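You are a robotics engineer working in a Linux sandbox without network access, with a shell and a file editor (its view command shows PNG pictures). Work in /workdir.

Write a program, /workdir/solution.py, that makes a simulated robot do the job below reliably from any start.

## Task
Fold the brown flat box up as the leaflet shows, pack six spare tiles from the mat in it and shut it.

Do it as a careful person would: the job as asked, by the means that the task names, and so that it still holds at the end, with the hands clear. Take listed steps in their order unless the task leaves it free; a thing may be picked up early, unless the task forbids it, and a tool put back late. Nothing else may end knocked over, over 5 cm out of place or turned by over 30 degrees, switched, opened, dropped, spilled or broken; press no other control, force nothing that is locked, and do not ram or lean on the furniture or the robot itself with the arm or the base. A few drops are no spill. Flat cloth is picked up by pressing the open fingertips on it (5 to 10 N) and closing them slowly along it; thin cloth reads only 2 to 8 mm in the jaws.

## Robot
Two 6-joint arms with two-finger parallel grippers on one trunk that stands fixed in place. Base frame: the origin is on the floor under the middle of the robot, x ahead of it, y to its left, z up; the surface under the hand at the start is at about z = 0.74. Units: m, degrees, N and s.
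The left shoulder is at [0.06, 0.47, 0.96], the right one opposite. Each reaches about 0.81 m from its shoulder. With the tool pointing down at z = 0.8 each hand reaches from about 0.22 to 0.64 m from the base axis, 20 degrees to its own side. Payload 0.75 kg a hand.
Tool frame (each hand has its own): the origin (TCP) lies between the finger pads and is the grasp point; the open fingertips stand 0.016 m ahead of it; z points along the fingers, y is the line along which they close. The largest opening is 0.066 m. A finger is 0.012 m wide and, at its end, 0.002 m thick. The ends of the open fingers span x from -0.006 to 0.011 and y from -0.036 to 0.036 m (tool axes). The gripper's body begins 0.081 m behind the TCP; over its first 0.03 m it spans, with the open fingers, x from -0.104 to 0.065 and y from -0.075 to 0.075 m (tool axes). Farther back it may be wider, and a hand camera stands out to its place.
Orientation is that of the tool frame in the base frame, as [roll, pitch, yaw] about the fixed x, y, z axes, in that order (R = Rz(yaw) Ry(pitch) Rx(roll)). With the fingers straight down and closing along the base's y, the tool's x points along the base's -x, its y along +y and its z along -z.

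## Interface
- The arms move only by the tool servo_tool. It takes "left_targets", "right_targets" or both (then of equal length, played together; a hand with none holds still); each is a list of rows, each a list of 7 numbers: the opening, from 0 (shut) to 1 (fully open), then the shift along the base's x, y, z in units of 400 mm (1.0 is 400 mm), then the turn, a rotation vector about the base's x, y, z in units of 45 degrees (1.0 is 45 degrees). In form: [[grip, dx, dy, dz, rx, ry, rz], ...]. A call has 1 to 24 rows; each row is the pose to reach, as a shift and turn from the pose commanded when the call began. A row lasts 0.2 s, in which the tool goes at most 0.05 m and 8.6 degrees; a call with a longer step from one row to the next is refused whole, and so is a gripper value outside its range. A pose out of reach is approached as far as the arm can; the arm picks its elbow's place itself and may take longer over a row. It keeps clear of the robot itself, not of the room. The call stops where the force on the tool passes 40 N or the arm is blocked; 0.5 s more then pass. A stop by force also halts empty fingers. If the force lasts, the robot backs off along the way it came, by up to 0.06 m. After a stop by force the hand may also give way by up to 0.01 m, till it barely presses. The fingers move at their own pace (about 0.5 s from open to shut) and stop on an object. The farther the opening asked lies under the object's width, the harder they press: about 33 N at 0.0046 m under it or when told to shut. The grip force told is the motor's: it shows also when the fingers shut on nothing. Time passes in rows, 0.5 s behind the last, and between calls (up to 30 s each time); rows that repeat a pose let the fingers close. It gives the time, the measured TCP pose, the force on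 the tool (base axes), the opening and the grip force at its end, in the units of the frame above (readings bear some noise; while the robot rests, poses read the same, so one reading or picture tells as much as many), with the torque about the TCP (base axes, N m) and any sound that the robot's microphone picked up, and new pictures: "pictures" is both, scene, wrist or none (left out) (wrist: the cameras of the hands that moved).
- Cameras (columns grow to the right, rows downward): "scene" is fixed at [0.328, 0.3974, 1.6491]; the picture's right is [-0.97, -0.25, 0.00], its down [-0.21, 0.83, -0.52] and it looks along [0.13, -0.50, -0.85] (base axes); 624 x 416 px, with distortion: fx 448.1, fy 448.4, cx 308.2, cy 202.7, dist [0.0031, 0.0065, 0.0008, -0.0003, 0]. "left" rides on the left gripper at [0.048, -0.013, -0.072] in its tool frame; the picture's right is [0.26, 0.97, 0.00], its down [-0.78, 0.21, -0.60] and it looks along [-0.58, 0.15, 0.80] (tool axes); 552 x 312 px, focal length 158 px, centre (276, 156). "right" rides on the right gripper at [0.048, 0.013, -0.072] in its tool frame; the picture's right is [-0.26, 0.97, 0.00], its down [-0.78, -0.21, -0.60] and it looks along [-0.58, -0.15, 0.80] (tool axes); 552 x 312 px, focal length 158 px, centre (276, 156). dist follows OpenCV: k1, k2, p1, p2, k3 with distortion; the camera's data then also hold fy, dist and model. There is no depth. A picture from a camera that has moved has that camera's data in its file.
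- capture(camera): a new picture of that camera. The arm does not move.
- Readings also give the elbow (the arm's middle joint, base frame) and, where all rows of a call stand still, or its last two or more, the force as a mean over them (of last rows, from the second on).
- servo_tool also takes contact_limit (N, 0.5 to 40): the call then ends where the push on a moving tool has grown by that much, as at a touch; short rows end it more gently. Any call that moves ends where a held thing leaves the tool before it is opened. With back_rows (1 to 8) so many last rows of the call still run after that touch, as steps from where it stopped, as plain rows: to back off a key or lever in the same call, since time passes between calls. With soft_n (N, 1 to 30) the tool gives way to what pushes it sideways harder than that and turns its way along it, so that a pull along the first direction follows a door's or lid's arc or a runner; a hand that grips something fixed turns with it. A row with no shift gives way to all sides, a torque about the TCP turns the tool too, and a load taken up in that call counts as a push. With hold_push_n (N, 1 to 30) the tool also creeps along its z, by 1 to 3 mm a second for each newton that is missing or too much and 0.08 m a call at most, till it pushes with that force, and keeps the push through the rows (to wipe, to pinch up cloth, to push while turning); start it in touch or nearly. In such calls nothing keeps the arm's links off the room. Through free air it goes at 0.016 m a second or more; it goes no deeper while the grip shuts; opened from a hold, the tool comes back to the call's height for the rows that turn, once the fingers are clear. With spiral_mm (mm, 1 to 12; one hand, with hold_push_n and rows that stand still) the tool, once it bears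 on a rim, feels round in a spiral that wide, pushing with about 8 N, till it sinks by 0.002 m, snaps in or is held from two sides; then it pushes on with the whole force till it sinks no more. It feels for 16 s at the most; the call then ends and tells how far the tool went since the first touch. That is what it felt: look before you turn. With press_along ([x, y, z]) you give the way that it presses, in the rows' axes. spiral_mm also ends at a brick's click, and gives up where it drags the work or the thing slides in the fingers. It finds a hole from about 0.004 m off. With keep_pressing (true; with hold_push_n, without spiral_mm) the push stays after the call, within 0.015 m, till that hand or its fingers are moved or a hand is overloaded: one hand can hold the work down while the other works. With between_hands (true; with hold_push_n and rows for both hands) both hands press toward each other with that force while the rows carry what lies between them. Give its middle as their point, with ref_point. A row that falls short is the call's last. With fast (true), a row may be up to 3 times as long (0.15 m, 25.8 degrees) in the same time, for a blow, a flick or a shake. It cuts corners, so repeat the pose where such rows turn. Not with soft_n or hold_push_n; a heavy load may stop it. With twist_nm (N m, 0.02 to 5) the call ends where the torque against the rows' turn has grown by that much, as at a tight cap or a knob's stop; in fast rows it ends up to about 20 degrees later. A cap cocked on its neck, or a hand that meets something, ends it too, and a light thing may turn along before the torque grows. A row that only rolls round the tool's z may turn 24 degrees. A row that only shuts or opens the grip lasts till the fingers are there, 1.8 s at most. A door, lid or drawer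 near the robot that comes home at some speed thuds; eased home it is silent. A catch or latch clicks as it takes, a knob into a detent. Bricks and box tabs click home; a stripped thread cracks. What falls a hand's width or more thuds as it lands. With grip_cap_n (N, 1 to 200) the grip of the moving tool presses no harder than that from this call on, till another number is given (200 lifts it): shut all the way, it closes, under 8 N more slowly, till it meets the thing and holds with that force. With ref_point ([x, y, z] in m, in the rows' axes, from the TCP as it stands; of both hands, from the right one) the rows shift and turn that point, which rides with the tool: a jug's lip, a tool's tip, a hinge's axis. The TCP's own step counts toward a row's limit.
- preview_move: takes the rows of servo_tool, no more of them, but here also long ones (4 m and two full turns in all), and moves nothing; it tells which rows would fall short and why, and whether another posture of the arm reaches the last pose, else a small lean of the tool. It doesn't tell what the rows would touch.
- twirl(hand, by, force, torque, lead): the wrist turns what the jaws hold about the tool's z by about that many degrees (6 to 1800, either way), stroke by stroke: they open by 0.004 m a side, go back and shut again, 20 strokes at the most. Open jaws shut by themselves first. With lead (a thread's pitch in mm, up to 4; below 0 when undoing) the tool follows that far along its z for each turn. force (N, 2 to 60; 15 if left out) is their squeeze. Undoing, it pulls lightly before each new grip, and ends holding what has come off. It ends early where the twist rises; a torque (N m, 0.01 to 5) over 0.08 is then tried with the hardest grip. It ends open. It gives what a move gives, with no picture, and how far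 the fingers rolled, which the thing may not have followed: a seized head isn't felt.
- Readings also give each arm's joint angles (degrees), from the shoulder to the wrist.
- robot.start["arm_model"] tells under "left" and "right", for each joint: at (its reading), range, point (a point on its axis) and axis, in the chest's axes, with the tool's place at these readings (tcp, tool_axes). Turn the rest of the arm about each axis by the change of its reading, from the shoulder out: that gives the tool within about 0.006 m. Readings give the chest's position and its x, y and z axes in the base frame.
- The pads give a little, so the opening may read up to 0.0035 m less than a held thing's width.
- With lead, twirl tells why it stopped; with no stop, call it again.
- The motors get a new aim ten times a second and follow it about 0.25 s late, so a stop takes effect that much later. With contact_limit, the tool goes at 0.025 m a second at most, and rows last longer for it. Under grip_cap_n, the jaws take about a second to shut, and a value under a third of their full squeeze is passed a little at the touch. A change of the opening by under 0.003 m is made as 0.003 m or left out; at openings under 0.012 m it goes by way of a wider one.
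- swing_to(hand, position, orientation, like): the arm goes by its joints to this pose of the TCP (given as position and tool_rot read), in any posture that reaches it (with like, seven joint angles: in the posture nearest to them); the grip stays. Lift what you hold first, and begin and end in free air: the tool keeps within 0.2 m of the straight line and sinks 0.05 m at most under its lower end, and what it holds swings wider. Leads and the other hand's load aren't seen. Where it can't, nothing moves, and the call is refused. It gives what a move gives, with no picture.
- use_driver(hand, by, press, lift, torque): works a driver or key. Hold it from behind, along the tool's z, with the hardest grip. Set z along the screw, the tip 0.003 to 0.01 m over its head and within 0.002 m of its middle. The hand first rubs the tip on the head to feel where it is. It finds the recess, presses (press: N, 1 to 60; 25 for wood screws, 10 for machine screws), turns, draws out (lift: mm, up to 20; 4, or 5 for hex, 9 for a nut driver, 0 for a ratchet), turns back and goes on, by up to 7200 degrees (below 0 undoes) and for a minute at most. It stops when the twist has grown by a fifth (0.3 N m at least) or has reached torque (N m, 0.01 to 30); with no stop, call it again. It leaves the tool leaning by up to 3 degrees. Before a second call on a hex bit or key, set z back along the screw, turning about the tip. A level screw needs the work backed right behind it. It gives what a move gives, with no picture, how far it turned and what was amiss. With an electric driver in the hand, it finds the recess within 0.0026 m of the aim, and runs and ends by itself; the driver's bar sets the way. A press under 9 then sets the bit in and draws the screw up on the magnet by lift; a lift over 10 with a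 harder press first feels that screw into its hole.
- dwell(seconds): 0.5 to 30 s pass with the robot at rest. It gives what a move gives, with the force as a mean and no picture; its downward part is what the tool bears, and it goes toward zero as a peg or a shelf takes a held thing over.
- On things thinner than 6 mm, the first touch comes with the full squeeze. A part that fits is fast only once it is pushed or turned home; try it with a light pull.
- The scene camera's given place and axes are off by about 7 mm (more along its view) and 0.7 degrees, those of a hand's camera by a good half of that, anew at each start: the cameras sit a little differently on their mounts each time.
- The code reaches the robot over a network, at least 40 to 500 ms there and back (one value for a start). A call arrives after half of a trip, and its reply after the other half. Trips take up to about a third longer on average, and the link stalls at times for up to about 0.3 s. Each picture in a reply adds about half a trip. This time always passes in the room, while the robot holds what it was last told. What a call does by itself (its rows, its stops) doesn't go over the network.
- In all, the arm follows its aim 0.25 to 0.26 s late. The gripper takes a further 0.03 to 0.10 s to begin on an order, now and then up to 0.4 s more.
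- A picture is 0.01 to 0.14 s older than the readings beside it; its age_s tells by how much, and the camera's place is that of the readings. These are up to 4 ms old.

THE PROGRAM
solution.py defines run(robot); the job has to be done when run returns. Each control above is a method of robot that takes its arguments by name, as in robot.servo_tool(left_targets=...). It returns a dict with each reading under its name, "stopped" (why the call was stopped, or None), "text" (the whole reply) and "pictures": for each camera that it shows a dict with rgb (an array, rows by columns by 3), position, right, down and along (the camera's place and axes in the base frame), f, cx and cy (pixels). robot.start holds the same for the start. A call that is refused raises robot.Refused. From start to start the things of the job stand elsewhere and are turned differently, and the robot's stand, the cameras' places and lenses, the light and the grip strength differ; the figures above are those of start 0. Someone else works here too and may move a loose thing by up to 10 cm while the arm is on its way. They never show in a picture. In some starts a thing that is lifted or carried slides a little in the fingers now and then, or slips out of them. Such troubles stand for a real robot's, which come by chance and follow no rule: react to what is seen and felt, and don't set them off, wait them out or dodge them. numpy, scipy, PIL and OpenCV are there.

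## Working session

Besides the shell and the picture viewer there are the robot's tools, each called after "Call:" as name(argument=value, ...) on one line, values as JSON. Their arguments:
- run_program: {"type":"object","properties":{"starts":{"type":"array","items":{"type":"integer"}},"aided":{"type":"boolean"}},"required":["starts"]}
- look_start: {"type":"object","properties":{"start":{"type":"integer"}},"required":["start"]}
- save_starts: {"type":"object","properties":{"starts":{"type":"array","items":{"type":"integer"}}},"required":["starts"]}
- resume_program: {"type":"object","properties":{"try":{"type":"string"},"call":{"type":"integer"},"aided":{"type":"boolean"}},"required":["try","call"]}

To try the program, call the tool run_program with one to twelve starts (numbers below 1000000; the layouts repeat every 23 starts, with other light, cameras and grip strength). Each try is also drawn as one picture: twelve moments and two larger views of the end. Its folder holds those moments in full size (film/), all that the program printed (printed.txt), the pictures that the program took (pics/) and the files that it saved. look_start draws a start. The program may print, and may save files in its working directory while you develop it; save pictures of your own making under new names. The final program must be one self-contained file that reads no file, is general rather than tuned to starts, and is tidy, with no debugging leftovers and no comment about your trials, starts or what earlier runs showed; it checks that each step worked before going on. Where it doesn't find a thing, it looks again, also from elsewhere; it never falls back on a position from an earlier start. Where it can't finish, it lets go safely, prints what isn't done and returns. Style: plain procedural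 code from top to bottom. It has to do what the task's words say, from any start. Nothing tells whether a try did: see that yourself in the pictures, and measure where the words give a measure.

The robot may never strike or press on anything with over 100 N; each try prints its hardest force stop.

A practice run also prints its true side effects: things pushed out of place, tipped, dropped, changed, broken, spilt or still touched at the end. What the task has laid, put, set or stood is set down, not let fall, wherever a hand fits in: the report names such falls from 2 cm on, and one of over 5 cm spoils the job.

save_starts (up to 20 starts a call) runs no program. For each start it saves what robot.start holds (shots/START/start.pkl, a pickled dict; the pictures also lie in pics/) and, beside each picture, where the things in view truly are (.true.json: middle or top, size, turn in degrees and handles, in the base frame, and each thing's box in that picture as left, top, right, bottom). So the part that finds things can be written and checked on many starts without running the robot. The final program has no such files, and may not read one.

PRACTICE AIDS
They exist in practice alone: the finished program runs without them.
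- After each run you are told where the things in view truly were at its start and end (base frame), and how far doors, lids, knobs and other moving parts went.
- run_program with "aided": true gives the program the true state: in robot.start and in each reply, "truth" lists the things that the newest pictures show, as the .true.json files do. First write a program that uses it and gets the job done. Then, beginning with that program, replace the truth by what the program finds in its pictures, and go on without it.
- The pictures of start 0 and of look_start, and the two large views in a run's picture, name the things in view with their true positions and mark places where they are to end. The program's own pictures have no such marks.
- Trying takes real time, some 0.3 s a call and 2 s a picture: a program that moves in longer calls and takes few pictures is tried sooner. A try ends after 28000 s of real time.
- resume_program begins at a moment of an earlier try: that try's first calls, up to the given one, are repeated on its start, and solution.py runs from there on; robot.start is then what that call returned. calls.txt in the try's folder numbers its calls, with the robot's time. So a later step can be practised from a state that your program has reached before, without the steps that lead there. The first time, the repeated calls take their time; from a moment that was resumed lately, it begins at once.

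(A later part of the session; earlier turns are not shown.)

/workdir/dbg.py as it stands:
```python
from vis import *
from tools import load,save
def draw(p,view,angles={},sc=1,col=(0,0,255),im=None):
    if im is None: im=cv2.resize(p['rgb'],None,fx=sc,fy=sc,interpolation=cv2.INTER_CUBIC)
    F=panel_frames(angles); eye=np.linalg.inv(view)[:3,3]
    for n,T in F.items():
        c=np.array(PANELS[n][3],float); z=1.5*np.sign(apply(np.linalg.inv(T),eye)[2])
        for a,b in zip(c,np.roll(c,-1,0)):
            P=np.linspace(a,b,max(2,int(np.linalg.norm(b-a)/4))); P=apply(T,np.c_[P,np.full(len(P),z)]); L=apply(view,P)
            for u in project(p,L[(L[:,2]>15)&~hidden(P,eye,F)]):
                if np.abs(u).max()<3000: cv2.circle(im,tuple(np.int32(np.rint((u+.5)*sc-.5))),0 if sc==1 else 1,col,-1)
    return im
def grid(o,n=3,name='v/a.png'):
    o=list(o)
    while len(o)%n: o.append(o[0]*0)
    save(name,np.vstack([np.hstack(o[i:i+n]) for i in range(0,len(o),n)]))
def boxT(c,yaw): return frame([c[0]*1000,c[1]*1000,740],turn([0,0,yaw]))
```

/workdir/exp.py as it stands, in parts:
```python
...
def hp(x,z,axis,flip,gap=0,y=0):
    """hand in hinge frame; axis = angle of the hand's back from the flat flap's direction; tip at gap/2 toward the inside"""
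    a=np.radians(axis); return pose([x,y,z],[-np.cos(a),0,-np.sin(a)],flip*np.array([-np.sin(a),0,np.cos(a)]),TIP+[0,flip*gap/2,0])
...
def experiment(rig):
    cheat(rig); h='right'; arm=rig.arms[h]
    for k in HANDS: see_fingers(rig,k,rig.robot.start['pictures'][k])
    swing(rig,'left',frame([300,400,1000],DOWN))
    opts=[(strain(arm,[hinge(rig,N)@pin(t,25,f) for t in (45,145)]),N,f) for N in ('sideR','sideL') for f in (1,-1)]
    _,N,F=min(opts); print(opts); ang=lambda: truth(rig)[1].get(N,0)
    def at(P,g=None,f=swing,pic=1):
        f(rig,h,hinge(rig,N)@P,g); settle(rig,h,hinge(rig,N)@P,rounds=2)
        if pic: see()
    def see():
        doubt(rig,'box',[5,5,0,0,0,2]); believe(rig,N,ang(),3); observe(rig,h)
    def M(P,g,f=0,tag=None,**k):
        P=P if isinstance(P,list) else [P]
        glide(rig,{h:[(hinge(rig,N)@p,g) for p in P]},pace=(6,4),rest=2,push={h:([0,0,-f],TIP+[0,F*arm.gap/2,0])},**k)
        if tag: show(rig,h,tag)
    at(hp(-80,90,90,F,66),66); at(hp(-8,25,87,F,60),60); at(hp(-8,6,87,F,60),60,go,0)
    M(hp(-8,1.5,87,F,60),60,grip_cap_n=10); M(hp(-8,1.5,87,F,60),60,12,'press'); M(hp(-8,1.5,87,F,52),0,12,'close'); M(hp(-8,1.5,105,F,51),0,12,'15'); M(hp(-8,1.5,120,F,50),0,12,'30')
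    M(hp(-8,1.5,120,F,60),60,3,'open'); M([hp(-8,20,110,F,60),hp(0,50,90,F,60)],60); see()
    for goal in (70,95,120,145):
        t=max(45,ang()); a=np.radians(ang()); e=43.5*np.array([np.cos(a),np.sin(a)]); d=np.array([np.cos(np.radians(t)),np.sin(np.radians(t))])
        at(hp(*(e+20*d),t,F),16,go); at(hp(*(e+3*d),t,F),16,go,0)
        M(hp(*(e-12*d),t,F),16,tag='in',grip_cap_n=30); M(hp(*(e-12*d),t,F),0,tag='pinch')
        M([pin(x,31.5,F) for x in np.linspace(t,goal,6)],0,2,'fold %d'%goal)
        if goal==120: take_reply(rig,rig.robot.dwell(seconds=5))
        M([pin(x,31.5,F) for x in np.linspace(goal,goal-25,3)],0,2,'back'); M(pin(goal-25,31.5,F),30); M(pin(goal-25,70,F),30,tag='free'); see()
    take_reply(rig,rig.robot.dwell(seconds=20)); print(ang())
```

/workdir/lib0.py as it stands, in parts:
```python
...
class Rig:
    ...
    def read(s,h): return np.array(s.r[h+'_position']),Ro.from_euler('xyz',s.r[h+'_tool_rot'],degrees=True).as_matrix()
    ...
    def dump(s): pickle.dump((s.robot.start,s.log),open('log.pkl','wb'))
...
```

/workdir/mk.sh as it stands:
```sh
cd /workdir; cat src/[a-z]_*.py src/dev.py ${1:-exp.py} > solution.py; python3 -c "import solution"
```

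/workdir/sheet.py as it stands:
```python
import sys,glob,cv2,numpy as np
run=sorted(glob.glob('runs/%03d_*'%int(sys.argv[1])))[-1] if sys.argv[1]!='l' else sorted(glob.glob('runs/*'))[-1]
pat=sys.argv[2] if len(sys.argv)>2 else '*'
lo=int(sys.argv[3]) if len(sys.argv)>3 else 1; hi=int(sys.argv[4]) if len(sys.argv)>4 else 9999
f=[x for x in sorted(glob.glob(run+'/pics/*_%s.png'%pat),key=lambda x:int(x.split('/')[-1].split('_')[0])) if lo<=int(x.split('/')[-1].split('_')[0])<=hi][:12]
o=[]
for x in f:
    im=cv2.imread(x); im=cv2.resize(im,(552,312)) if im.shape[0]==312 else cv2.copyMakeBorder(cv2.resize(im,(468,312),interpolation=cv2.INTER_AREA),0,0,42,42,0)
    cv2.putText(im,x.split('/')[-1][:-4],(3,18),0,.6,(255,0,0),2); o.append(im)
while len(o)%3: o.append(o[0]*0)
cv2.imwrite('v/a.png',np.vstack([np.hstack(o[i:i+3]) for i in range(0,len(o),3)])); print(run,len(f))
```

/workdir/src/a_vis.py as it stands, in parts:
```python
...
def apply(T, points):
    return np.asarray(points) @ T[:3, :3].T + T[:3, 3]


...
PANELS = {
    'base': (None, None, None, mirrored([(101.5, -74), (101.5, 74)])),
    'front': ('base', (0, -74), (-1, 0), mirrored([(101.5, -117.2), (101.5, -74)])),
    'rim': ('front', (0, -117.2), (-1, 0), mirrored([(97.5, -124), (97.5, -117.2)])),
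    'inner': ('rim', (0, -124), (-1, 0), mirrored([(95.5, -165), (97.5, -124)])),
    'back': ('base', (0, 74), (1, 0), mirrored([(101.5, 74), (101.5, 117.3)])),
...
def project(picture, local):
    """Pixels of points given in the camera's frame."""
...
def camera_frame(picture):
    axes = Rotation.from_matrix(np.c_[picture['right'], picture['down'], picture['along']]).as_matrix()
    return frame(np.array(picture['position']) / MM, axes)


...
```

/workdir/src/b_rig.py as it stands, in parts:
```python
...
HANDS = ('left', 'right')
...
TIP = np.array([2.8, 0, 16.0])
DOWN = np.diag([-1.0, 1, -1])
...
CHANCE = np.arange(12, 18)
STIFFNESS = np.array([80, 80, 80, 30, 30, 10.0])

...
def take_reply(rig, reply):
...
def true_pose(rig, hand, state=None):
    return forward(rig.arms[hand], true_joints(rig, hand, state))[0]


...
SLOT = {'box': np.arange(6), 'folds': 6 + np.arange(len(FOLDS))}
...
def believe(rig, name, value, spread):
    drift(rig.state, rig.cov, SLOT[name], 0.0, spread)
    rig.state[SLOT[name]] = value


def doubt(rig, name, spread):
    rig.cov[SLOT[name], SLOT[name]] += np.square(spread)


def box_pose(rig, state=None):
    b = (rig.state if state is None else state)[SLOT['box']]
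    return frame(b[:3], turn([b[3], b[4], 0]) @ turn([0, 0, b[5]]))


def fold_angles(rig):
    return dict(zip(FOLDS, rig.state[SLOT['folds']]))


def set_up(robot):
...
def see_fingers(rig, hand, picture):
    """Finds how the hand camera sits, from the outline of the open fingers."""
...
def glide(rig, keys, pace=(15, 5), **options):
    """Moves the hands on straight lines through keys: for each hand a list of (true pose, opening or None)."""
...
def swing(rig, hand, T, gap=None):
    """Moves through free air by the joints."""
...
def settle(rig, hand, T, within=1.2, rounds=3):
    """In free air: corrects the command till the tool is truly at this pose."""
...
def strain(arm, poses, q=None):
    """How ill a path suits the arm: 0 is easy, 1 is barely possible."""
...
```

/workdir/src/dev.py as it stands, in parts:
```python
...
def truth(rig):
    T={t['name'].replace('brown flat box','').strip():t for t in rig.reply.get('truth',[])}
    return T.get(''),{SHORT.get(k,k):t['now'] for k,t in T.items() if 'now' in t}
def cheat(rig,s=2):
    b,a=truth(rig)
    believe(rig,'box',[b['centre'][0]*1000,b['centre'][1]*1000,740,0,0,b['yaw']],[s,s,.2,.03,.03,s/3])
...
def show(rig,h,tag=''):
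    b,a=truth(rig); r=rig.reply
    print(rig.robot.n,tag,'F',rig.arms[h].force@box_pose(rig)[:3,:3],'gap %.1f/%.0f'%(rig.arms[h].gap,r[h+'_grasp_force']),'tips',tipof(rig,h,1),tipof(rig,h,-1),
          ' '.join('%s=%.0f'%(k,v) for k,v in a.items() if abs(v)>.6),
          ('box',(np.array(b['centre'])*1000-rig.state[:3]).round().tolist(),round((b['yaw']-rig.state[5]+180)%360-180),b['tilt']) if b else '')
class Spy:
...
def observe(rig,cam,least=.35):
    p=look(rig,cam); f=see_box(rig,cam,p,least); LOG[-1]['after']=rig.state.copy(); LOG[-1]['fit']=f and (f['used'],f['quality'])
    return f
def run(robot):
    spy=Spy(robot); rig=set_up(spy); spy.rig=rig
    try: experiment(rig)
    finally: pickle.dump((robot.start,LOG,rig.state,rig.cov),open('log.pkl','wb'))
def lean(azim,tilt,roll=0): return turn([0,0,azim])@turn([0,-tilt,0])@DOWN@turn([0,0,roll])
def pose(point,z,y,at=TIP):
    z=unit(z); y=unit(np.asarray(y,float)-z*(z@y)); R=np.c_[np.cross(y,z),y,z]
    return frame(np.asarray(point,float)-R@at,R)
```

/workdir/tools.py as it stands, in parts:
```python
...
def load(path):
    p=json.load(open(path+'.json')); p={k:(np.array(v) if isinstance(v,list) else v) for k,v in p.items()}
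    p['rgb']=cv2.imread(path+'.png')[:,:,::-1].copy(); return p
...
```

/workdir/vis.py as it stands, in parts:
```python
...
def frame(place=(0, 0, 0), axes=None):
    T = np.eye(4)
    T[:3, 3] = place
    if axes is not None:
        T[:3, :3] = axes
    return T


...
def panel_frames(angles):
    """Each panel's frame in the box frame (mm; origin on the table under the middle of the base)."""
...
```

```bash
cd /workdir && sed -i 's/STIFFNESS = np.array(\[80, 80, 80, 30, 30, 10.0\])/STIFFNESS = np.array([200, 220, 250, 40, 80, 12.0])/' src/b_rig.py
cat > t8.py <<'E'
from dbg import *
import json
o=[]
for s in range(23):
    p=load('shots/%d/pics/000_scene'%s); th=json.load(open('shots/%d/pics/000_scene.true.json'%s))['things']
    Y,X=np.meshgrid(np.arange(450,-700,-4.),np.arange(950,50,-4.)); P=np.dstack([X,Y,X*0+740])
    im=cv2.remap(p['rgb'],project(p,apply(np.linalg.inv(camera_frame(p)),P)).astype(np.float32),None,cv2.INTER_AREA)
    f=lambda x,y:(int((450-y)/4),int((950-x)/4))
    for x in range(200,900,100):
        for y in range(-600,401,100): cv2.circle(im,f(x,y),2 if (x,y)==(400,-200) else 1,(0,0,255),-1)
    b=[t for t in th if t['name']=='brown flat box']
    if b:
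        B=boxT(b[0]['centre'],b[0]['yaw'])
        for n in PANELS: cv2.polylines(im,[np.array([f(*q[:2]) for q in apply(B,np.c_[np.array(PANELS[n][3]),np.zeros(len(PANELS[n][3]))])])],True,(255,0,255),1)
    cv2.putText(im,str(s),(3,18),0,.6,(255,0,0),2); o.append(im)
grid(o,6)
E
python3 t8.py
```

```text
(no output)
```

View /workdir/v/a.png

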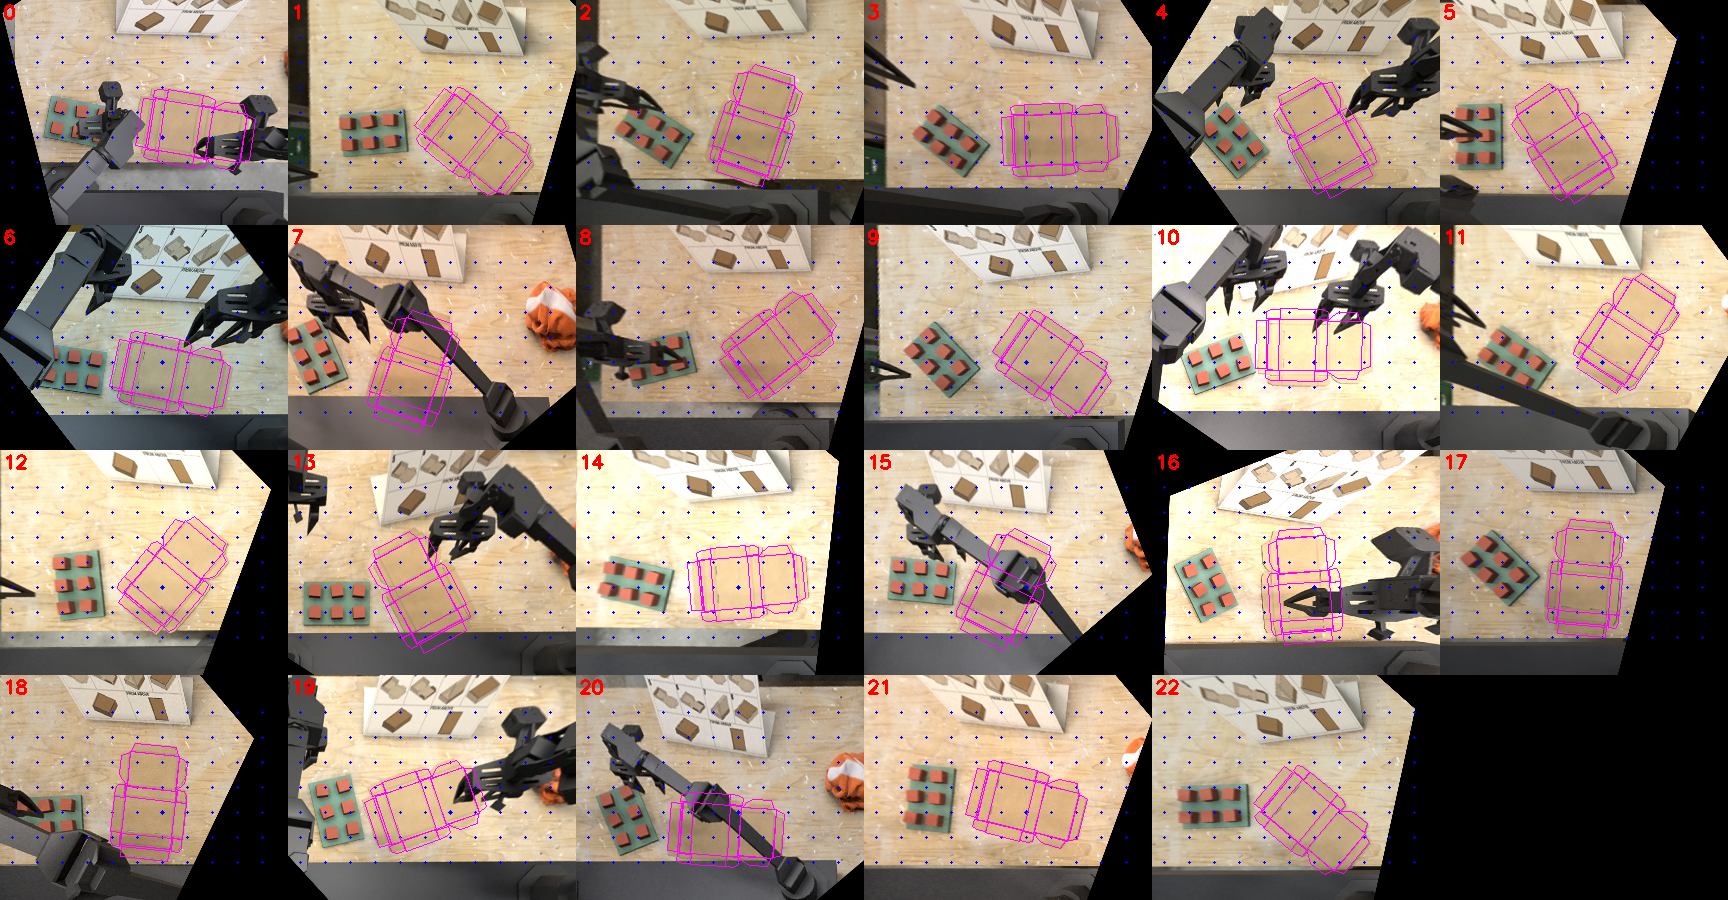

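```bash
cd /workdir && python3 - <<'E'
s=open('exp.py').read()
s=s.replace("def M(P,g,f=0,tag=None,**k):","def M(P,g,f=0,tag=None,pace=(6,4),**k):").replace("pace=(6,4),rest=2","pace=pace,rest=2")
s=s.replace("M(hp(-8,1.5,105,F,51),0,12,'15');","M(hp(-8,1.5,92,F,52),0,12,'2',(6,.6)); M(hp(-8,1.5,105,F,51),0,12,'15',(6,2));")
s=s.replace("M(hp(-8,1.5,120,F,50),0,12,'30')","M(hp(-8,1.5,118,F,50),0,12,'28',(6,2))").replace("M(hp(-8,1.5,120,F,60),60,3,'open')","M(hp(-8,1.5,118,F,60),60,3,'open')")
s=s.replace("    for goal in","    if ang()<5: return\n    for goal in").replace("for N in ('sideR','sideL') for f","for N in ('sideR',) for f").replace("; print(opts)","; print(_)")
open('exp.py','w').write(s)
E
sh mk.sh
```

```text
(no output)
```

Call:
run_program(starts=[18], aided=true)

```text
start 18: the program ran to its end; ended at 150 s after 73 calls; force stops 1, the hardest at 40 N; side effects: none; picture: runs/021_start18/film.png
truly, at the start (base frame, m): brown flat box middle [0.379, -0.144, 0.741], turned -96.0 degrees; spare tile middle [0.334, 0.159, 0.757], turned 7.0 degrees; brown flat box inside top [0.381, -0.144, 0.743], turned -96.0 degrees; spare tile middle [0.409, 0.333, 0.757], turned -2.0 degrees; spare tile middle [0.414, 0.248, 0.757], turned 10.0 degrees; spare tile middle [0.418, 0.163, 0.757], turned -3.0 degrees; spare tile middle [0.33, 0.244, 0.757], turned 5.0 degrees; spare tile middle [0.325, 0.329, 0.757], turned 0.0 degrees; mat middle [0.372, 0.246, 0.744], turned 3.0 degrees; brown flat box left front ear middle [0.293, -0.012, 0.741], turned to -0.0 degrees (shut 90.0, open 0.0); brown flat box left side middle [0.391, -0.021, 0.741], turned to 0.0 degrees (shut 90.0, open 0.0); brown flat box front wall middle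 [0.284, -0.134, 0.741], turned to -0.0 degrees (shut 90.0, open 0.0); brown flat box wall top middle [0.259, -0.132, 0.741], turned to -0.0 degrees (shut 90.0, open 0.0); brown flat box inner wall middle [0.235, -0.13, 0.741], turned to 0.0 degrees (shut 90.0, open 0.0); brown flat box left back ear middle [0.485, -0.03, 0.741], turned to 0.0 degrees (shut 90.0, open 0.0); brown flat box back wall middle [0.474, -0.153, 0.741], turned to -0.0 degrees (shut 90.0, open 0.0)
truly, at the end (base frame, m): brown flat box middle [0.377, -0.043, 0.742], turned -96.0 degrees; spare tile middle [0.334, 0.159, 0.757], turned 7.0 degrees; brown flat box inside top [0.379, -0.044, 0.743], turned -96.0 degrees; spare tile middle [0.409, 0.333, 0.757], turned -2.0 degrees; spare tile middle [0.414, 0.248, 0.757], turned 10.0 degrees; spare tile middle [0.418, 0.163, 0.757], turned -3.0 degrees; spare tile middle [0.33, 0.244, 0.757], turned 5.0 degrees; spare tile middle [0.325, 0.329, 0.757], turned 0.0 degrees; brown flat box right side middle [0.365, -0.165, 0.746], turned to 12.9 degrees (shut 90.0, open 0.0); brown flat box right back ear middle [0.46, -0.174, 0.746], turned to -0.1 degrees (shut 90.0, open 0.0); brown flat box right front ear middle [0.268, -0.156, 0.746], turned to -0.2 degrees (shut 90.0, open 0.0); brown flat box back wall middle [0.473, -0.053, 0.742], turned to -0.0 degrees (shut 90.0, open 0.0); brown flat box front wall middle [0.282, -0.034, 0.742], turned to 0.3 degrees (shut 90.0, open 0.0); brown flat box wall top middle [0.257, -0.032, 0.742], turned to 0.3 degrees (shut 90.0, open 0.0); brown flat box right lid wing middle [0.554, -0.175, 0.742], turned to 0.2 degrees (shut 90.0, open 0.0); brown flat box inner wall middle [0.233, -0.029, 0.742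], turned to 0.2 degrees (shut 90.0, open 0.0)
truly, parts that move: brown flat box left front ear turns from 90 (shut) to 0 (open) degrees: -0 at the start, -0 to -0 on the way, -0 at the end; brown flat box left side turns from 90 (shut) to 0 (open) degrees: 0 at the start, 0 to 0 on the way, 0 at the end; brown flat box front wall turns from 90 (shut) to 0 (open) degrees: -0 at the start, -0 to 0.6 on the way, 0.3 at the end; brown flat box wall top turns from 90 (shut) to 0 (open) degrees: -0 at the start, -0 to 0.3 on the way, 0.3 at the end; brown flat box inner wall turns from 90 (shut) to 0 (open) degrees: 0 at the start, 0 to 0.2 on the way, 0.2 at the end; brown flat box left back ear turns from 90 (shut) to 0 (open) degrees: 0 at the start, 0 to 0 on the way, 0 at the end; brown flat box back wall turns from 90 (shut) to 0 (open) degrees: -0 at the start, -0.2 to -0 on the way, -0 at the end; brown flat box right side turns from 90 (shut) to 0 (open) degrees: 0 at the start, 0 to 32.5 on the way, 12.9 at the end
p 30.1/0 tips [141.6  -0.   62.2] [162.8  -0.1  40.8] sideR=13 ('box', [3.0, 13.0, 2.0], -1, 0)
  call 38 stopped in row 5 (right hand): the force on the tool passed its limit at 40 N (the readings are from after the stop); the commanded pose is now the measured one
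38 in F [ 1.8 -2.9  5.9] gap 15.6/0 tips [135.2   0.2  13.6] [146.2   0.2   2.5] sideR=13 ('box', [5.0, -2.0, 2.0], -1, 0)
39 pinch F [ 3.1 -3.   6.7] gap 4.1/32 tips [132.    3.8  11. ] [134.9   3.9   8.1] sideR=12 ('box', [7.0, 4.0, 2.0], -1, 0)
  call 40 stopped in row 19 (right hand): the held thing left the tool; the commanded pose is now the measured one
40 fold 95 F [-1.1  1.6  0.7] gap 0.0/26 tips [99.6  1.1 35.8] [99.6  1.1 35.8] sideR=12 ('box', [6.0, 41.0, 2.0], -1, 0)
41 back F [-3.2  4.3 -1.5] gap 0.0/26 tips [110.    3.5  38.1] [110.    3.5  38.1] sideR=12 ('box', [6.0, 41.0, 2.0], -1, 0)
43 free F [-2.6  3.  -2.5] gap 29.9/0 tips [109.2   3.4  81.5] [137.    3.2  70.6] sideR=12 ('box', [6.0, 41.0, 2.0], -1, 0)
50 in F [ 13.2 -10.6  17.9] gap 14.5/0 tips [133.4   0.4  10.5] [143.7   0.4   0.3] sideR=12 ('box', [11.0, 28.0, 2.0], -3, 0)
51 pinch F [ 0.8 -1.6  1.5] gap 0.0/26 tips [134.9  -0.2   2.1] [134.9  -0.2   2.1] sideR=12 ('box', [11.0, 28.0, 2.0], -3, 0)
53 fold 120 F [ 5.1 -2.1  1.2] gap 0.0/26 tips [86.3 -2.1 29.6] [86.3 -2.1 29.6] sideR=12 ('box', [11.0, 28.0, 2.0], -3, 0)
55 back F [-2.8  2.7 -2.2] gap 0.0/26 tips [99.6 -0.8 31.4] [99.6 -0.8 31.4] sideR=12 ('box', [11.0, 28.0, 2.0], -3, 0)
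57 free F [ 0.3 -0.5 -3.1] gap 29.9/0 tips [79.  -1.  69.5] [108.7  -0.8  72.1] sideR=12 ('box', [11.0, 28.0, 2.0], -3, 0)
65 in F [ 19.6 -13.5  24.6] gap 16.3/0 tips [134.8   2.7  13.4] [146.3   2.7   1.9] sideR=12 ('box', [6.0, -2.0, 2.0], -2, 0)
66 pinch F [ 4.1 -2.2  7.6] gap 4.8/33 tips [133.3   4.3   7.4] [136.7   4.3   4. ] sideR=8 ('box', [7.0, 2.0, 2.0], -2, 0)
out of reach right [ 57.  70.  37. -28. 118.  58.] 30.652005180889258
  call 67 stopped in row 20 (right hand): the held thing left the tool; the commanded pose is now the measured one
67 fold 145 F [-2.2  1.7  0.3] gap 0.0/23 tips [100.5   0.2  31.9] [100.5   0.2  31.9] sideR=13 ('box', [4.0, 37.0, 2.0], -3, 0)
out of reach right [ 57.  70.  37. -28. 118.  58.] 30.652005180888224
69 back F [-5.3  3.6 -1.9] gap 0.0/23 tips [84.2  2.1 35.3] [84.2  2.1 35.3] sideR=13 ('box', [4.0, 37.0, 2.0], -3, 0)
71 free F [ 1.8  0.4 -2.3] gap 29.9/0 tips [50.7  2.  63.1] [76.8  2.  77.7] sideR=13 ('box', [4.0, 37.0, 2.0], -3, 0)
12.9
```

```bash
cd /workdir && head -18 runs/021*/printed.txt | cut -c1-200; python3 sheet.py l right
```

```text
0.6629029599381752
13 press F [-1.8  0.6 21.8] gap 59.6/0 tips [93.5 -1.   3.4] [153.   -0.7   0.2]  ('box', [3.0, -2.0, 1.0], -1, 0)
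14 close F [ 5.7 -3.1 17.8] gap 46.9/8 tips [97.8 -0.6  3. ] [144.7  -0.6   0.8]  ('box', [3.0, -3.0, 1.0], 0, 0)
15 2 F [ 4.  -4.4 17.9] gap 46.7/10 tips [97.7 -0.4  3.2] [144.4  -0.4   5.1] sideR=6 ('box', [3.0, -3.0, 1.0], 0, 0)
16 15 F [ 6.1 -4.2 19.5] gap 46.0/10 tips [97.5 -0.   3.4] [141.9  -0.1  15.6] sideR=20 ('box', [3.0, -3.0, 1.0], 0, 0)
17 28 F [ 7.7 -1.3 17.3] gap 42.1/8 tips [100.4   0.2   3.8] [137.5  -0.1  23.8] sideR=32 ('box', [3.0, -3.0, 1.0], 0, 0)
18 open F [-2.3  3.   2.7] gap 59.1/0 tips [95.2  1.7  4.1] [147.4   1.6  31.8] sideR=12 ('box', [5.0, 3.0, 1.0], 0, 0)
26 in F [ 19.7 -15.3  27.4] gap 16.8/0 tips [135.6   0.8  13.6] [147.5   0.8   1.7] sideR=12 ('box', [6.0, -1.0, 2.0], -1, 0)
27 pinch F [ 3.5 -3.6  7.8] gap 4.1/33 tips [134.6   1.1   5.6] [137.5   1.2   2.7] sideR=5 ('box', [5.0, 3.0, 2.0], -1, 0)
28 fold 70 F [ 0.6 -1.2 -3.4] gap 3.2/33 tips [112.2  -1.2  31.4] [115.3  -1.2  30.3] sideR=24 ('box', [5.0, 23.0, 8.0], -2, 3)
29 back F [-0.3  0.5  0.8] gap 2.3/33 tips [125.4  -2.5  21.3] [127.   -2.5  19.6] sideR=18 ('box', [3.0, 13.0, 5.0], -1, 1)
31 free F [-0.3  3.3 -2.7] gap 30.1/0 tips [141.6  -0.   62.2] [162.8  -0.1  40.8] sideR=13 ('box', [3.0, 13.0, 2.0], -1, 0)
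  call 38 stopped in row 5 (right hand): the force on the tool passed its limit at 40 N (the readings are from after the stop); the commanded pose is now the measured one
38 in F [ 1.8 -2.9  5.9] gap 15.6/0 tips [135.2   0.2  13.6] [146.2   0.2   2.5] sideR=13 ('box', [5.0, -2.0, 2.0], -1, 0)
39 pinch F [ 3.1 -3.   6.7] gap 4.1/32 tips [132.    3.8  11. ] [134.9   3.9   8.1] sideR=12 ('box', [7.0, 4.0, 2.0], -1, 0)
  call 40 stopped in row 19 (right hand): the held thing left the tool; the commanded pose is now the measured one
40 fold 95 F [-1.1  1.6  0.7] gap 0.0/26 tips [99.6  1.1 35.8] [99.6  1.1 35.8] sideR=12 ('box', [6.0, 41.0, 2.0], -1, 0)
41 back F [-3.2  4.3 -1.5] gap 0.0/26 tips [110.    3.5  38.1] [110.    3.5  38.1] sideR=12 ('box', [6.0, 41.0, 2.0], -1, 0)
runs/021_start18 11
```

View /workdir/runs/021_start18/film.png

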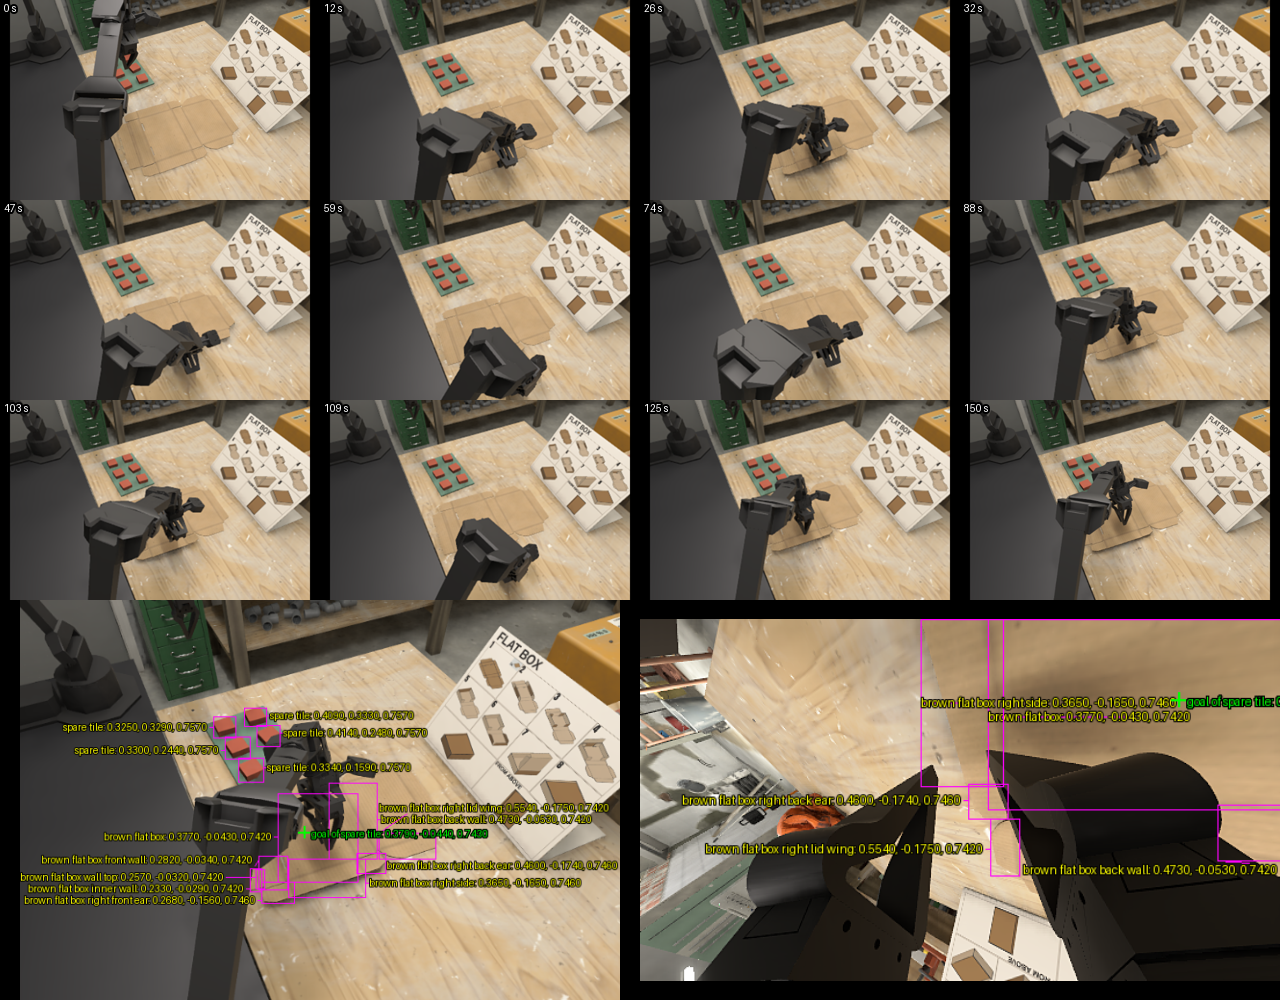

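```bash
cd /workdir && cat >> src/dev.py <<'E'
def hinge(rig,name):
    """frame: origin on the hinge's middle, x out along the flap when flat, z up, in the world"""
    parent,at,axis,_=PANELS[name]; out=np.array([-axis[1],axis[0],0.])
    return box_pose(rig)@panel_frames(fold_angles(rig))[parent]@frame([*at,0],np.c_[out,np.cross([0,0,1],out),[0,0,1]])
def hp(x,z,axis,flip,gap=0,y=0):
    """hand in hinge frame; axis = angle of the hand's back from the flat flap's direction; tip at gap/2 toward the inside"""
    a=np.radians(axis); return pose([x,y,z],[-np.cos(a),0,-np.sin(a)],flip*np.array([-np.sin(a),0,np.cos(a)]),TIP+[0,flip*gap/2,0])
E
cat > exp.py <<'E'
def experiment(rig):
    cheat(rig); h='right'; arm=rig.arms[h]
    for k in HANDS: see_fingers(rig,k,rig.robot.start['pictures'][k])
    swing(rig,'left',frame([300,400,1000],DOWN))
    opts=[(strain(arm,[hinge(rig,N)@hp(0,0,t,f) for t in (87,140)]),N,f) for N in ('sideR',) for f in (1,-1)]
    _,N,F=min(opts); print(_); ang=lambda: truth(rig)[1].get(N,0); L=43.5
    def at(P,g=None,f=swing,pic=1):
        f(rig,h,hinge(rig,N)@P,g); settle(rig,h,hinge(rig,N)@P,rounds=2)
        if pic: see()
    def see():
        doubt(rig,'box',[4,4,0,0,0,2]); doubt(rig,N,12); observe(rig,h); print('   seen',rig.state[SLOT[N]].round(1),ang())
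    def M(keys,f=0,tag=None,pace=(5,3),**k):
        glide(rig,{h:[(hinge(rig,N)@hp(x,z,t,F,g),g-sq) for x,z,t,g,sq in keys]},pace=pace,rest=1,push={h:([0,0,-f],TIP+[0,F*arm.gap/2,0])},**k)
        if tag: show(rig,h,tag)
    def span(d,theta,t):
        a,b=np.radians(theta),np.radians(t); return (L*np.cos(a)+d+1.5*np.sin(a))*np.sin(b)-(L*np.sin(a)-1.5)*np.cos(b)
    at(hp(-80,90,90,F,66),66); d=8
    at(hp(-d,25,87,F,60),60); at(hp(-d,6,87,F,57),57,go,0)
    M([(-d,1.5,87,57,0)],grip_cap_n=10); M([(-d,1.5,87,57,0)],10); M([(-d,1.5,87,51,8)],10)
    M([(-d,1.5,92,51,8)],10,pace=(5,.7)); M([(-d,1.5,110,49,8),(-d,1.5,130,47,8)],10,'r1'); th=55
    for t in (125,90,110,125,140):
        a0=ang(); g=max(arm.gap,span(d,a0-35,t)); t0=np.degrees(np.arccos(np.clip((np.linalg.inv(hinge(rig,N))@true_pose(rig,h))[0,2]*-1,-1,1)))
        M([(-d,6,t0,arm.gap,0),(-d,8,t0-10,60,0),(-d,8,90,60,0)]); believe(rig,N,max(a0-28,a0/2),3); see()
        th=rig.state[SLOT[N]]; g=max(span(d,th,90),16)
        at(hp(-d,6,90,F,g+6),g+6,go,0); M([(-d,1.5,90,g+6,0)]); M([(-d,1.5,90,g+6,0)],10)
        if th<42: M([(-d,1.5,90,g,8),(-d,1.5,90,g,8),(-d,1.5,t,g-3,8)],10,'tilt %d'%t)
        else: M([(-d,1.5,90,g,4)]+[(-d,1.5,90,x,4) for x in np.linspace(g,10,8)]+[(-d,1.5,t,8,8)],10,'close %d'%t)
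    M([(-d,6,t,arm.gap,0),(-d,8,t-30,40,0),(-d,8,90,60,0)],tag='end')
    take_reply(rig,rig.robot.dwell(seconds=20)); print(ang())
E
sh mk.sh
```

```text
(no output)
```

Call:
run_program(starts=[18], aided=true)

```text
start 18: the program ran to its end; ended at 110 s after 50 calls; force stops 0; side effects: none; picture: runs/022_start18/film.png
truly, at the start (base frame, m): brown flat box middle [0.379, -0.144, 0.741], turned -96.0 degrees; spare tile middle [0.334, 0.159, 0.757], turned 7.0 degrees; brown flat box inside top [0.381, -0.144, 0.743], turned -96.0 degrees; spare tile middle [0.409, 0.333, 0.757], turned -2.0 degrees; spare tile middle [0.414, 0.248, 0.757], turned 10.0 degrees; spare tile middle [0.418, 0.163, 0.757], turned -3.0 degrees; spare tile middle [0.33, 0.244, 0.757], turned 5.0 degrees; spare tile middle [0.325, 0.329, 0.757], turned 0.0 degrees; mat middle [0.372, 0.246, 0.744], turned 3.0 degrees; brown flat box left front ear middle [0.293, -0.012, 0.741], turned to -0.0 degrees (shut 90.0, open 0.0); brown flat box left side middle [0.391, -0.021, 0.741], turned to 0.0 degrees (shut 90.0, open 0.0); brown flat box front wall middle [0.284, -0.134, 0.741], turned to -0.0 degrees (shut 90.0, open 0.0); brown flat box wall top middle [0.259, -0.132, 0.741], turned to -0.0 degrees (shut 90.0, open 0.0); brown flat box inner wall middle [0.235, -0.13, 0.741], turned to 0.0 degrees (shut 90.0, open 0.0); brown flat box left back ear middle [0.485, -0.03, 0.741], turned to 0.0 degrees (shut 90.0, open 0.0); brown flat box back wall middle [0.474, -0.153, 0.741], turned to -0.0 degrees (shut 90.0, open 0.0)
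truly, at the end (base frame, m): brown flat box middle [0.392, -0.104, 0.742], turned -97.0 degrees; spare tile middle [0.334, 0.159, 0.757], turned 7.0 degrees; brown flat box inside top [0.393, -0.104, 0.743], turned -97.0 degrees; spare tile middle [0.409, 0.333, 0.757], turned -2.0 degrees; spare tile middle [0.414, 0.248, 0.757], turned 10.0 degrees; spare tile middle [0.418, 0.163, 0.757], turned -3.0 degrees; spare tile middle [0.33, 0.244, 0.757], turned 5.0 degrees; spare tile middle [0.325, 0.329, 0.757], turned 0.0 degrees; brown flat box right side middle [0.377, -0.221, 0.755], turned to 39.8 degrees (shut 90.0, open 0.0); brown flat box right front ear middle [0.28, -0.209, 0.755], turned to -0.0 degrees (shut 90.0, open 0.0); brown flat box right back ear middle [0.472, -0.233, 0.755], turned to -0.0 degrees (shut 90.0, open 0.0); brown flat box front wall middle [0.297, -0.092, 0.742], turned to 0.0 degrees (shut 90.0, open 0.0); brown flat box back wall middle [0.487, -0.116, 0.742], turned to -0.0 degrees (shut 90.0, open 0.0); brown flat box wall top middle [0.272, -0.089, 0.742], turned to -0.0 degrees (shut 90.0, open 0.0); brown flat box right lid wing middle [0.566, -0.239, 0.742], turned to 0.0 degrees (shut 90.0, open 0.0); brown flat box inner wall middle [0.248, -0.086, 0.742], turned to -0.0 degrees (shut 90.0, open 0.0)
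truly, parts that move: brown flat box left front ear turns from 90 (shut) to 0 (open) degrees: -0 at the start, -0 to -0 on the way, -0 at the end; brown flat box left side turns from 90 (shut) to 0 (open) degrees: 0 at the start, 0 to 0 on the way, 0 at the end; brown flat box front wall turns from 90 (shut) to 0 (open) degrees: -0 at the start, -0 to 0.1 on the way, 0 at the end; brown flat box wall top turns from 90 (shut) to 0 (open) degrees: -0 at the start, -0 to -0 on the way, -0 at the end; brown flat box inner wall turns from 90 (shut) to 0 (open) degrees: 0 at the start, 0 to 0 on the way, -0 at the end; brown flat box left back ear turns from 90 (shut) to 0 (open) degrees: 0 at the start, 0 to 0 on the way, 0 at the end; brown flat box back wall turns from 90 (shut) to 0 (open) degrees: -0 at the start, -0 to -0 on the way, -0 at the end; brown flat box right side turns from 90 (shut) to 0 (open) degrees: 0 at the start, 0 to 74.7 on the way, 39.8 at the end
0.4199754883637574
   seen 3.4 0.0
   seen 2.5 0.0
16 r1 F [ 6.1 -2.  11.9] gap 39.1/0 tips [128.1   1.4  29. ] [98.   1.7  4. ] sideR=16 ('box', [2.0, -3.0, 1.0], 1, 0)
   seen 17.1 15.5
22 tilt 125 F [ 6.5 -2.9 11.7] gap 39.8/3 tips [131.2   0.   26.1] [98.6  0.3  3.3] sideR=50 ('box', [3.0, -0.0, 1.0], 1, 0)
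   seen 23.9 22.3
28 tilt 90 F [ 3.4 -1.5 13.3] gap 46.2/10 tips [140.1   0.5   3.4] [93.9  0.7  3.4] sideR=23 ('box', [3.0, -3.0, 1.0], 1, 0)
   seen 24.9 23.4
34 tilt 110 F [ 6.5 -4.  15. ] gap 40.9/6 tips [136.   -1.1  17.4] [97.7 -1.   3.2] sideR=46 ('box', [2.0, -4.0, 1.0], 1, 0)
   seen 24.6 22.6
40 tilt 125 F [ 5.  -2.  11.8] gap 38.4/2 tips [129.8   0.4  25. ] [98.3  0.5  3.1] sideR=59 ('box', [3.0, -1.0, 1.0], 0, 0)
   seen 28.5 26.9
  call 48 stopped in row 20 (right hand): the held thing left the tool; the commanded pose is now the measured one
48 tilt 140 F [ 2.  -1.4  1.5] gap 35.9/2 tips [119.7  -2.3  31.5] [96.7 -2.3  3.9] sideR=75 ('box', [3.0, 2.0, 1.0], 1, 0)
49 end F [-3.3  2.4 -2.3] gap 60.5/0 tips [149.3   3.3  16.4] [88.8  3.7 17.5] sideR=40 ('box', [8.0, 10.0, 2.0], 1, 0)
39.8
```

```bash
cd /workdir && python3 - <<'E'
s=open('exp.py').read()
s=s.replace("M([(-d,1.5,87,51,8)],10)","M([(-d,1.5,87,51,8),(-d,1.5,87,51,51)],10)").replace("M([(-d,1.5,92,51,8)],10,pace=(5,.7)); M([(-d,1.5,110,49,8),(-d,1.5,130,47,8)],10,'r1')","M([(-d,1.5,92,51,51)],10,pace=(5,.7)); M([(-d,1.5,110,49,49),(-d,1.5,122,47,47)],10,'r1')")
s=s.replace("for t in (125,90,110,125,140):","for t in (130,132,90,110,125,140):")
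s=s.replace("if th<42: M([(-d,1.5,90,g,8),(-d,1.5,90,g,8),(-d,1.5,t,g-3,8)],10,'tilt %d'%t)","if th<46: M([(-d,1.5,90,g,8),(-d,1.5,90,g,g)],10); M([(-d,1.5,t,g-6,g-6)],10,'tilt %d'%t)")
s=s.replace("else: M([(-d,1.5,90,g,4)]+[(-d,1.5,90,x,4) for x in np.linspace(g,10,8)]+[(-d,1.5,t,8,8)],10,'close %d'%t)","else: M([(-d,1.5,90,g,4)]+[(-d,1.5,90,x,4) for x in np.linspace(g,10,8)],10,'shut'); M([(-d,1.5,t,8,8)],10,'close %d'%t)")
s=s.replace("believe(rig,N,max(a0-28,a0/2),3)","believe(rig,N,max(.7*(a0-18),a0/3),3)")
open('exp.py','w').write(s)
E
sh mk.sh
```

```text
(no output)
```

Call:
run_program(starts=[18], aided=true)

```text
start 18: the program ran to its end; ended at 160 s after 66 calls; force stops 0; side effects: none; picture: runs/023_start18/film.png
truly, at the start (base frame, m): brown flat box middle [0.379, -0.144, 0.741], turned -96.0 degrees; spare tile middle [0.334, 0.159, 0.757], turned 7.0 degrees; brown flat box inside top [0.381, -0.144, 0.743], turned -96.0 degrees; spare tile middle [0.409, 0.333, 0.757], turned -2.0 degrees; spare tile middle [0.414, 0.248, 0.757], turned 10.0 degrees; spare tile middle [0.418, 0.163, 0.757], turned -3.0 degrees; spare tile middle [0.33, 0.244, 0.757], turned 5.0 degrees; spare tile middle [0.325, 0.329, 0.757], turned 0.0 degrees; mat middle [0.372, 0.246, 0.744], turned 3.0 degrees; brown flat box left front ear middle [0.293, -0.012, 0.741], turned to -0.0 degrees (shut 90.0, open 0.0); brown flat box left side middle [0.391, -0.021, 0.741], turned to 0.0 degrees (shut 90.0, open 0.0); brown flat box front wall middle [0.284, -0.134, 0.741], turned to -0.0 degrees (shut 90.0, open 0.0); brown flat box wall top middle [0.259, -0.132, 0.741], turned to -0.0 degrees (shut 90.0, open 0.0); brown flat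 box inner wall middle [0.235, -0.13, 0.741], turned to 0.0 degrees (shut 90.0, open 0.0); brown flat box left back ear middle [0.485, -0.03, 0.741], turned to 0.0 degrees (shut 90.0, open 0.0); brown flat box back wall middle [0.474, -0.153, 0.741], turned to -0.0 degrees (shut 90.0, open 0.0)
truly, at the end (base frame, m): brown flat box middle [0.391, -0.085, 0.742], turned -97.0 degrees; spare tile middle [0.334, 0.159, 0.757], turned 7.0 degrees; brown flat box inside top [0.392, -0.085, 0.743], turned -97.0 degrees; spare tile middle [0.409, 0.333, 0.757], turned -2.0 degrees; spare tile middle [0.414, 0.248, 0.757], turned 10.0 degrees; spare tile middle [0.418, 0.163, 0.757], turned -3.0 degrees; spare tile middle [0.33, 0.244, 0.757], turned 5.0 degrees; spare tile middle [0.325, 0.329, 0.757], turned 0.0 degrees; brown flat box right side middle [0.378, -0.194, 0.761], turned to 66.2 degrees (shut 90.0, open 0.0); brown flat box right back ear middle [0.472, -0.205, 0.761], turned to 0.0 degrees (shut 90.0, open 0.0); brown flat box right front ear middle [0.281, -0.182, 0.761], turned to 0.0 degrees (shut 90.0, open 0.0); brown flat box back wall middle [0.486, -0.096, 0.742], turned to 0.2 degrees (shut 90.0, open 0.0); brown flat box front wall middle [0.296, -0.073, 0.742], turned to 0.3 degrees (shut 90.0, open 0.0); brown flat box wall top middle [0.271, -0.07, 0.742], turned to -0.0 degrees (shut 90.0, open 0.0); brown flat box right lid wing middle [0.565, -0.219, 0.742], turned to 0.1 degrees (shut 90.0, open 0.0); brown flat box inner wall middle [0.247, -0.067, 0.742], turned to -0.0 degrees (shut 90.0, open 0.0)
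truly, parts that move: brown flat box left front ear turns from 90 (shut) to 0 (open) degrees: -0 at the start, -0 to -0 on the way, -0 at the end; brown flat box left side turns from 90 (shut) to 0 (open) degrees: 0 at the start, 0 to 0 on the way, 0 at the end; brown flat box front wall turns from 90 (shut) to 0 (open) degrees: -0 at the start, -0 to 0.3 on the way, 0.3 at the end; brown flat box wall top turns from 90 (shut) to 0 (open) degrees: -0 at the start, -0 to -0 on the way, -0 at the end; brown flat box inner wall turns from 90 (shut) to 0 (open) degrees: 0 at the start, 0 to 0 on the way, -0 at the end; brown flat box left back ear turns from 90 (shut) to 0 (open) degrees: 0 at the start, 0 to 0 on the way, 0 at the end; brown flat box back wall turns from 90 (shut) to 0 (open) degrees: -0 at the start, -0 to 0.2 on the way, 0.2 at the end; brown flat box right side turns from 90 (shut) to 0 (open) degrees: 0 at the start, 0 to 119.2 on the way, 66.2 at the end
0.4199754883637574
   seen 2.1 0.0
   seen 1.9 0.0
17 r1 F [ 6.7 -1.2 13.5] gap 43.9/6 tips [135.1   1.7  27.6] [98.2  2.1  3.9] sideR=40 ('box', [2.0, -3.0, 1.0], 1, 0)
   seen 17.9 15.9
25 tilt 130 F [ 8.9 -3.7 14.3] gap 38.6/9 tips [127.8   0.8  28.9] [98.2  1.1  4.1] sideR=56 ('box', [2.0, 1.0, 1.0], 1, 0)
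   seen 27.1 25.9
32 tilt 132 F [ 8.  -5.1 16.7] gap 35.0/10 tips [123.2   0.   27.2] [97.3  0.2  3.7] sideR=70 ('box', [3.0, 1.0, 1.0], 1, 0)
   seen 35.4 34.3
40 tilt 90 F [ 0.6 -1.1 10.1] gap 12.9/6 tips [116.1  -0.6   2.9] [103.2  -0.6   2.9] sideR=70 ('box', [1.0, -4.0, 1.0], 1, 0)
   seen 37.4 37.0
47 tilt 110 F [ 3.4 -2.9  3.5] gap 3.0/10 tips [113.   -2.5   4.3] [110.2  -2.5   3.2] sideR=104 ('box', [-0.0, -12.0, 2.0], 1, 0)
   seen 55.2 53.9
54 shut F [ 6.1 -3.6 16.1] gap 8.7/4 tips [105.5  -0.5   3.1] [96.8 -0.5  3. ] sideR=84 ('box', [1.0, -4.0, 1.0], 1, 0)
55 close 125 F [ 8.7 -4.2 13.6] gap 2.8/12 tips [99.9 -0.9  4.2] [97.6 -0.9  2.6] sideR=118 ('box', [3.0, -1.0, 1.0], 1, 0)
   seen 72.1 61.8
63 shut F [ 2.5 -1.2 10.7] gap 5.1/1 tips [102.9   0.3   2.1] [97.8  0.3  2.1] sideR=82 ('box', [4.0, 1.0, 1.0], -1, 0)
64 close 140 F [ 6.2 -1.7 15.9] gap 11.5/11 tips [99.4  2.2 11.3] [91.9  2.3  2.6] sideR=119 ('box', [6.0, 4.0, 1.0], 0, 0)
65 end F [-2.8  4.1 -2.4] gap 60.3/0 tips [153.6   1.5   9.6] [93.3  1.8  9.5] sideR=66 ('box', [3.0, 4.0, 2.0], 0, 0)
66.2
```

```bash
cd /workdir && python3 - <<'E'
s=open('src/dev.py').read()
s=s.replace('''    spy=Spy(robot); rig=set_up(spy); spy.rig=rig
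''','''    spy=Spy(robot)
    if RESUME:
        import glob
        rig=pickle.load(open(glob.glob('/workdir/runs/%s*/mark%d.pkl'%RESUME)[0],'rb')); rig.robot=spy; spy.n=RESUME[1]
    else: rig=set_up(spy)
    spy.rig=rig
''').replace("LOG=[]\n","LOG=[]; RESUME=None\n")
s+='''def mark(rig,tag=''):
    r=rig.robot; rig.robot=None; pickle.dump(rig,open('mark%d.pkl'%r.n,'wb')); rig.robot=r; print('MARK',r.n,tag)
'''
open('src/dev.py','w').write(s)
s=open('exp.py').read()
a=s.index("    for t in (130,132")
s=s[:a]+'''    for t in (130,132,132,110):
        a0=ang(); t0=np.degrees(np.arccos(np.clip((np.linalg.inv(hinge(rig,N))@true_pose(rig,h))[0,2]*-1,-1,1)))
        M([(-d,6,t0,arm.gap,0),(-d,8,t0-10,60,0),(-d,8,90,60,0)]); believe(rig,N,.585*(a0-11.6),3); see()
        th=rig.state[SLOT[N]]; g=max(span(d,th,90),16)
        at(hp(-d,6,90,F,g+6),g+6,go,0); M([(-d,1.5,90,g+6,0)]); M([(-d,1.5,90,g+6,0)],10)
        if th<33: M([(-d,1.5,90,g,8),(-d,1.5,90,g,g)],10); M([(-d,1.5,t,g-6,g-6)],10,'tilt %d'%t)
        else: M([(-d,1.5,90,g,8)]+[(-d,1.5,90,x,8) for x in np.linspace(g,10,8)],10,'shut'); M([(-d,1.5,t,8,8)],10,'close %d'%t); break
    def cycle(t,w):
        M([(-4,1.5,t,3,3)],6,'fold %d'%t)
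        for i in range(w): take_reply(rig,rig.robot.dwell(seconds=30))
        M([(-4,1.5,90,3,3)],6); M([(-4,1.5,90,40,0)],6,'  free after %d'%w); M([(-4,1.5,90,x,3) for x in np.linspace(40,3,6)],6)
    mark(rig)
    for t,w in ((125,0),(125,0),(125,0),(125,1),(125,3),(135,0),(142,0)): cycle(t,w)
'''
open('exp.py','w').write(s)
E
sh mk.sh
```

```text
(no output)
```

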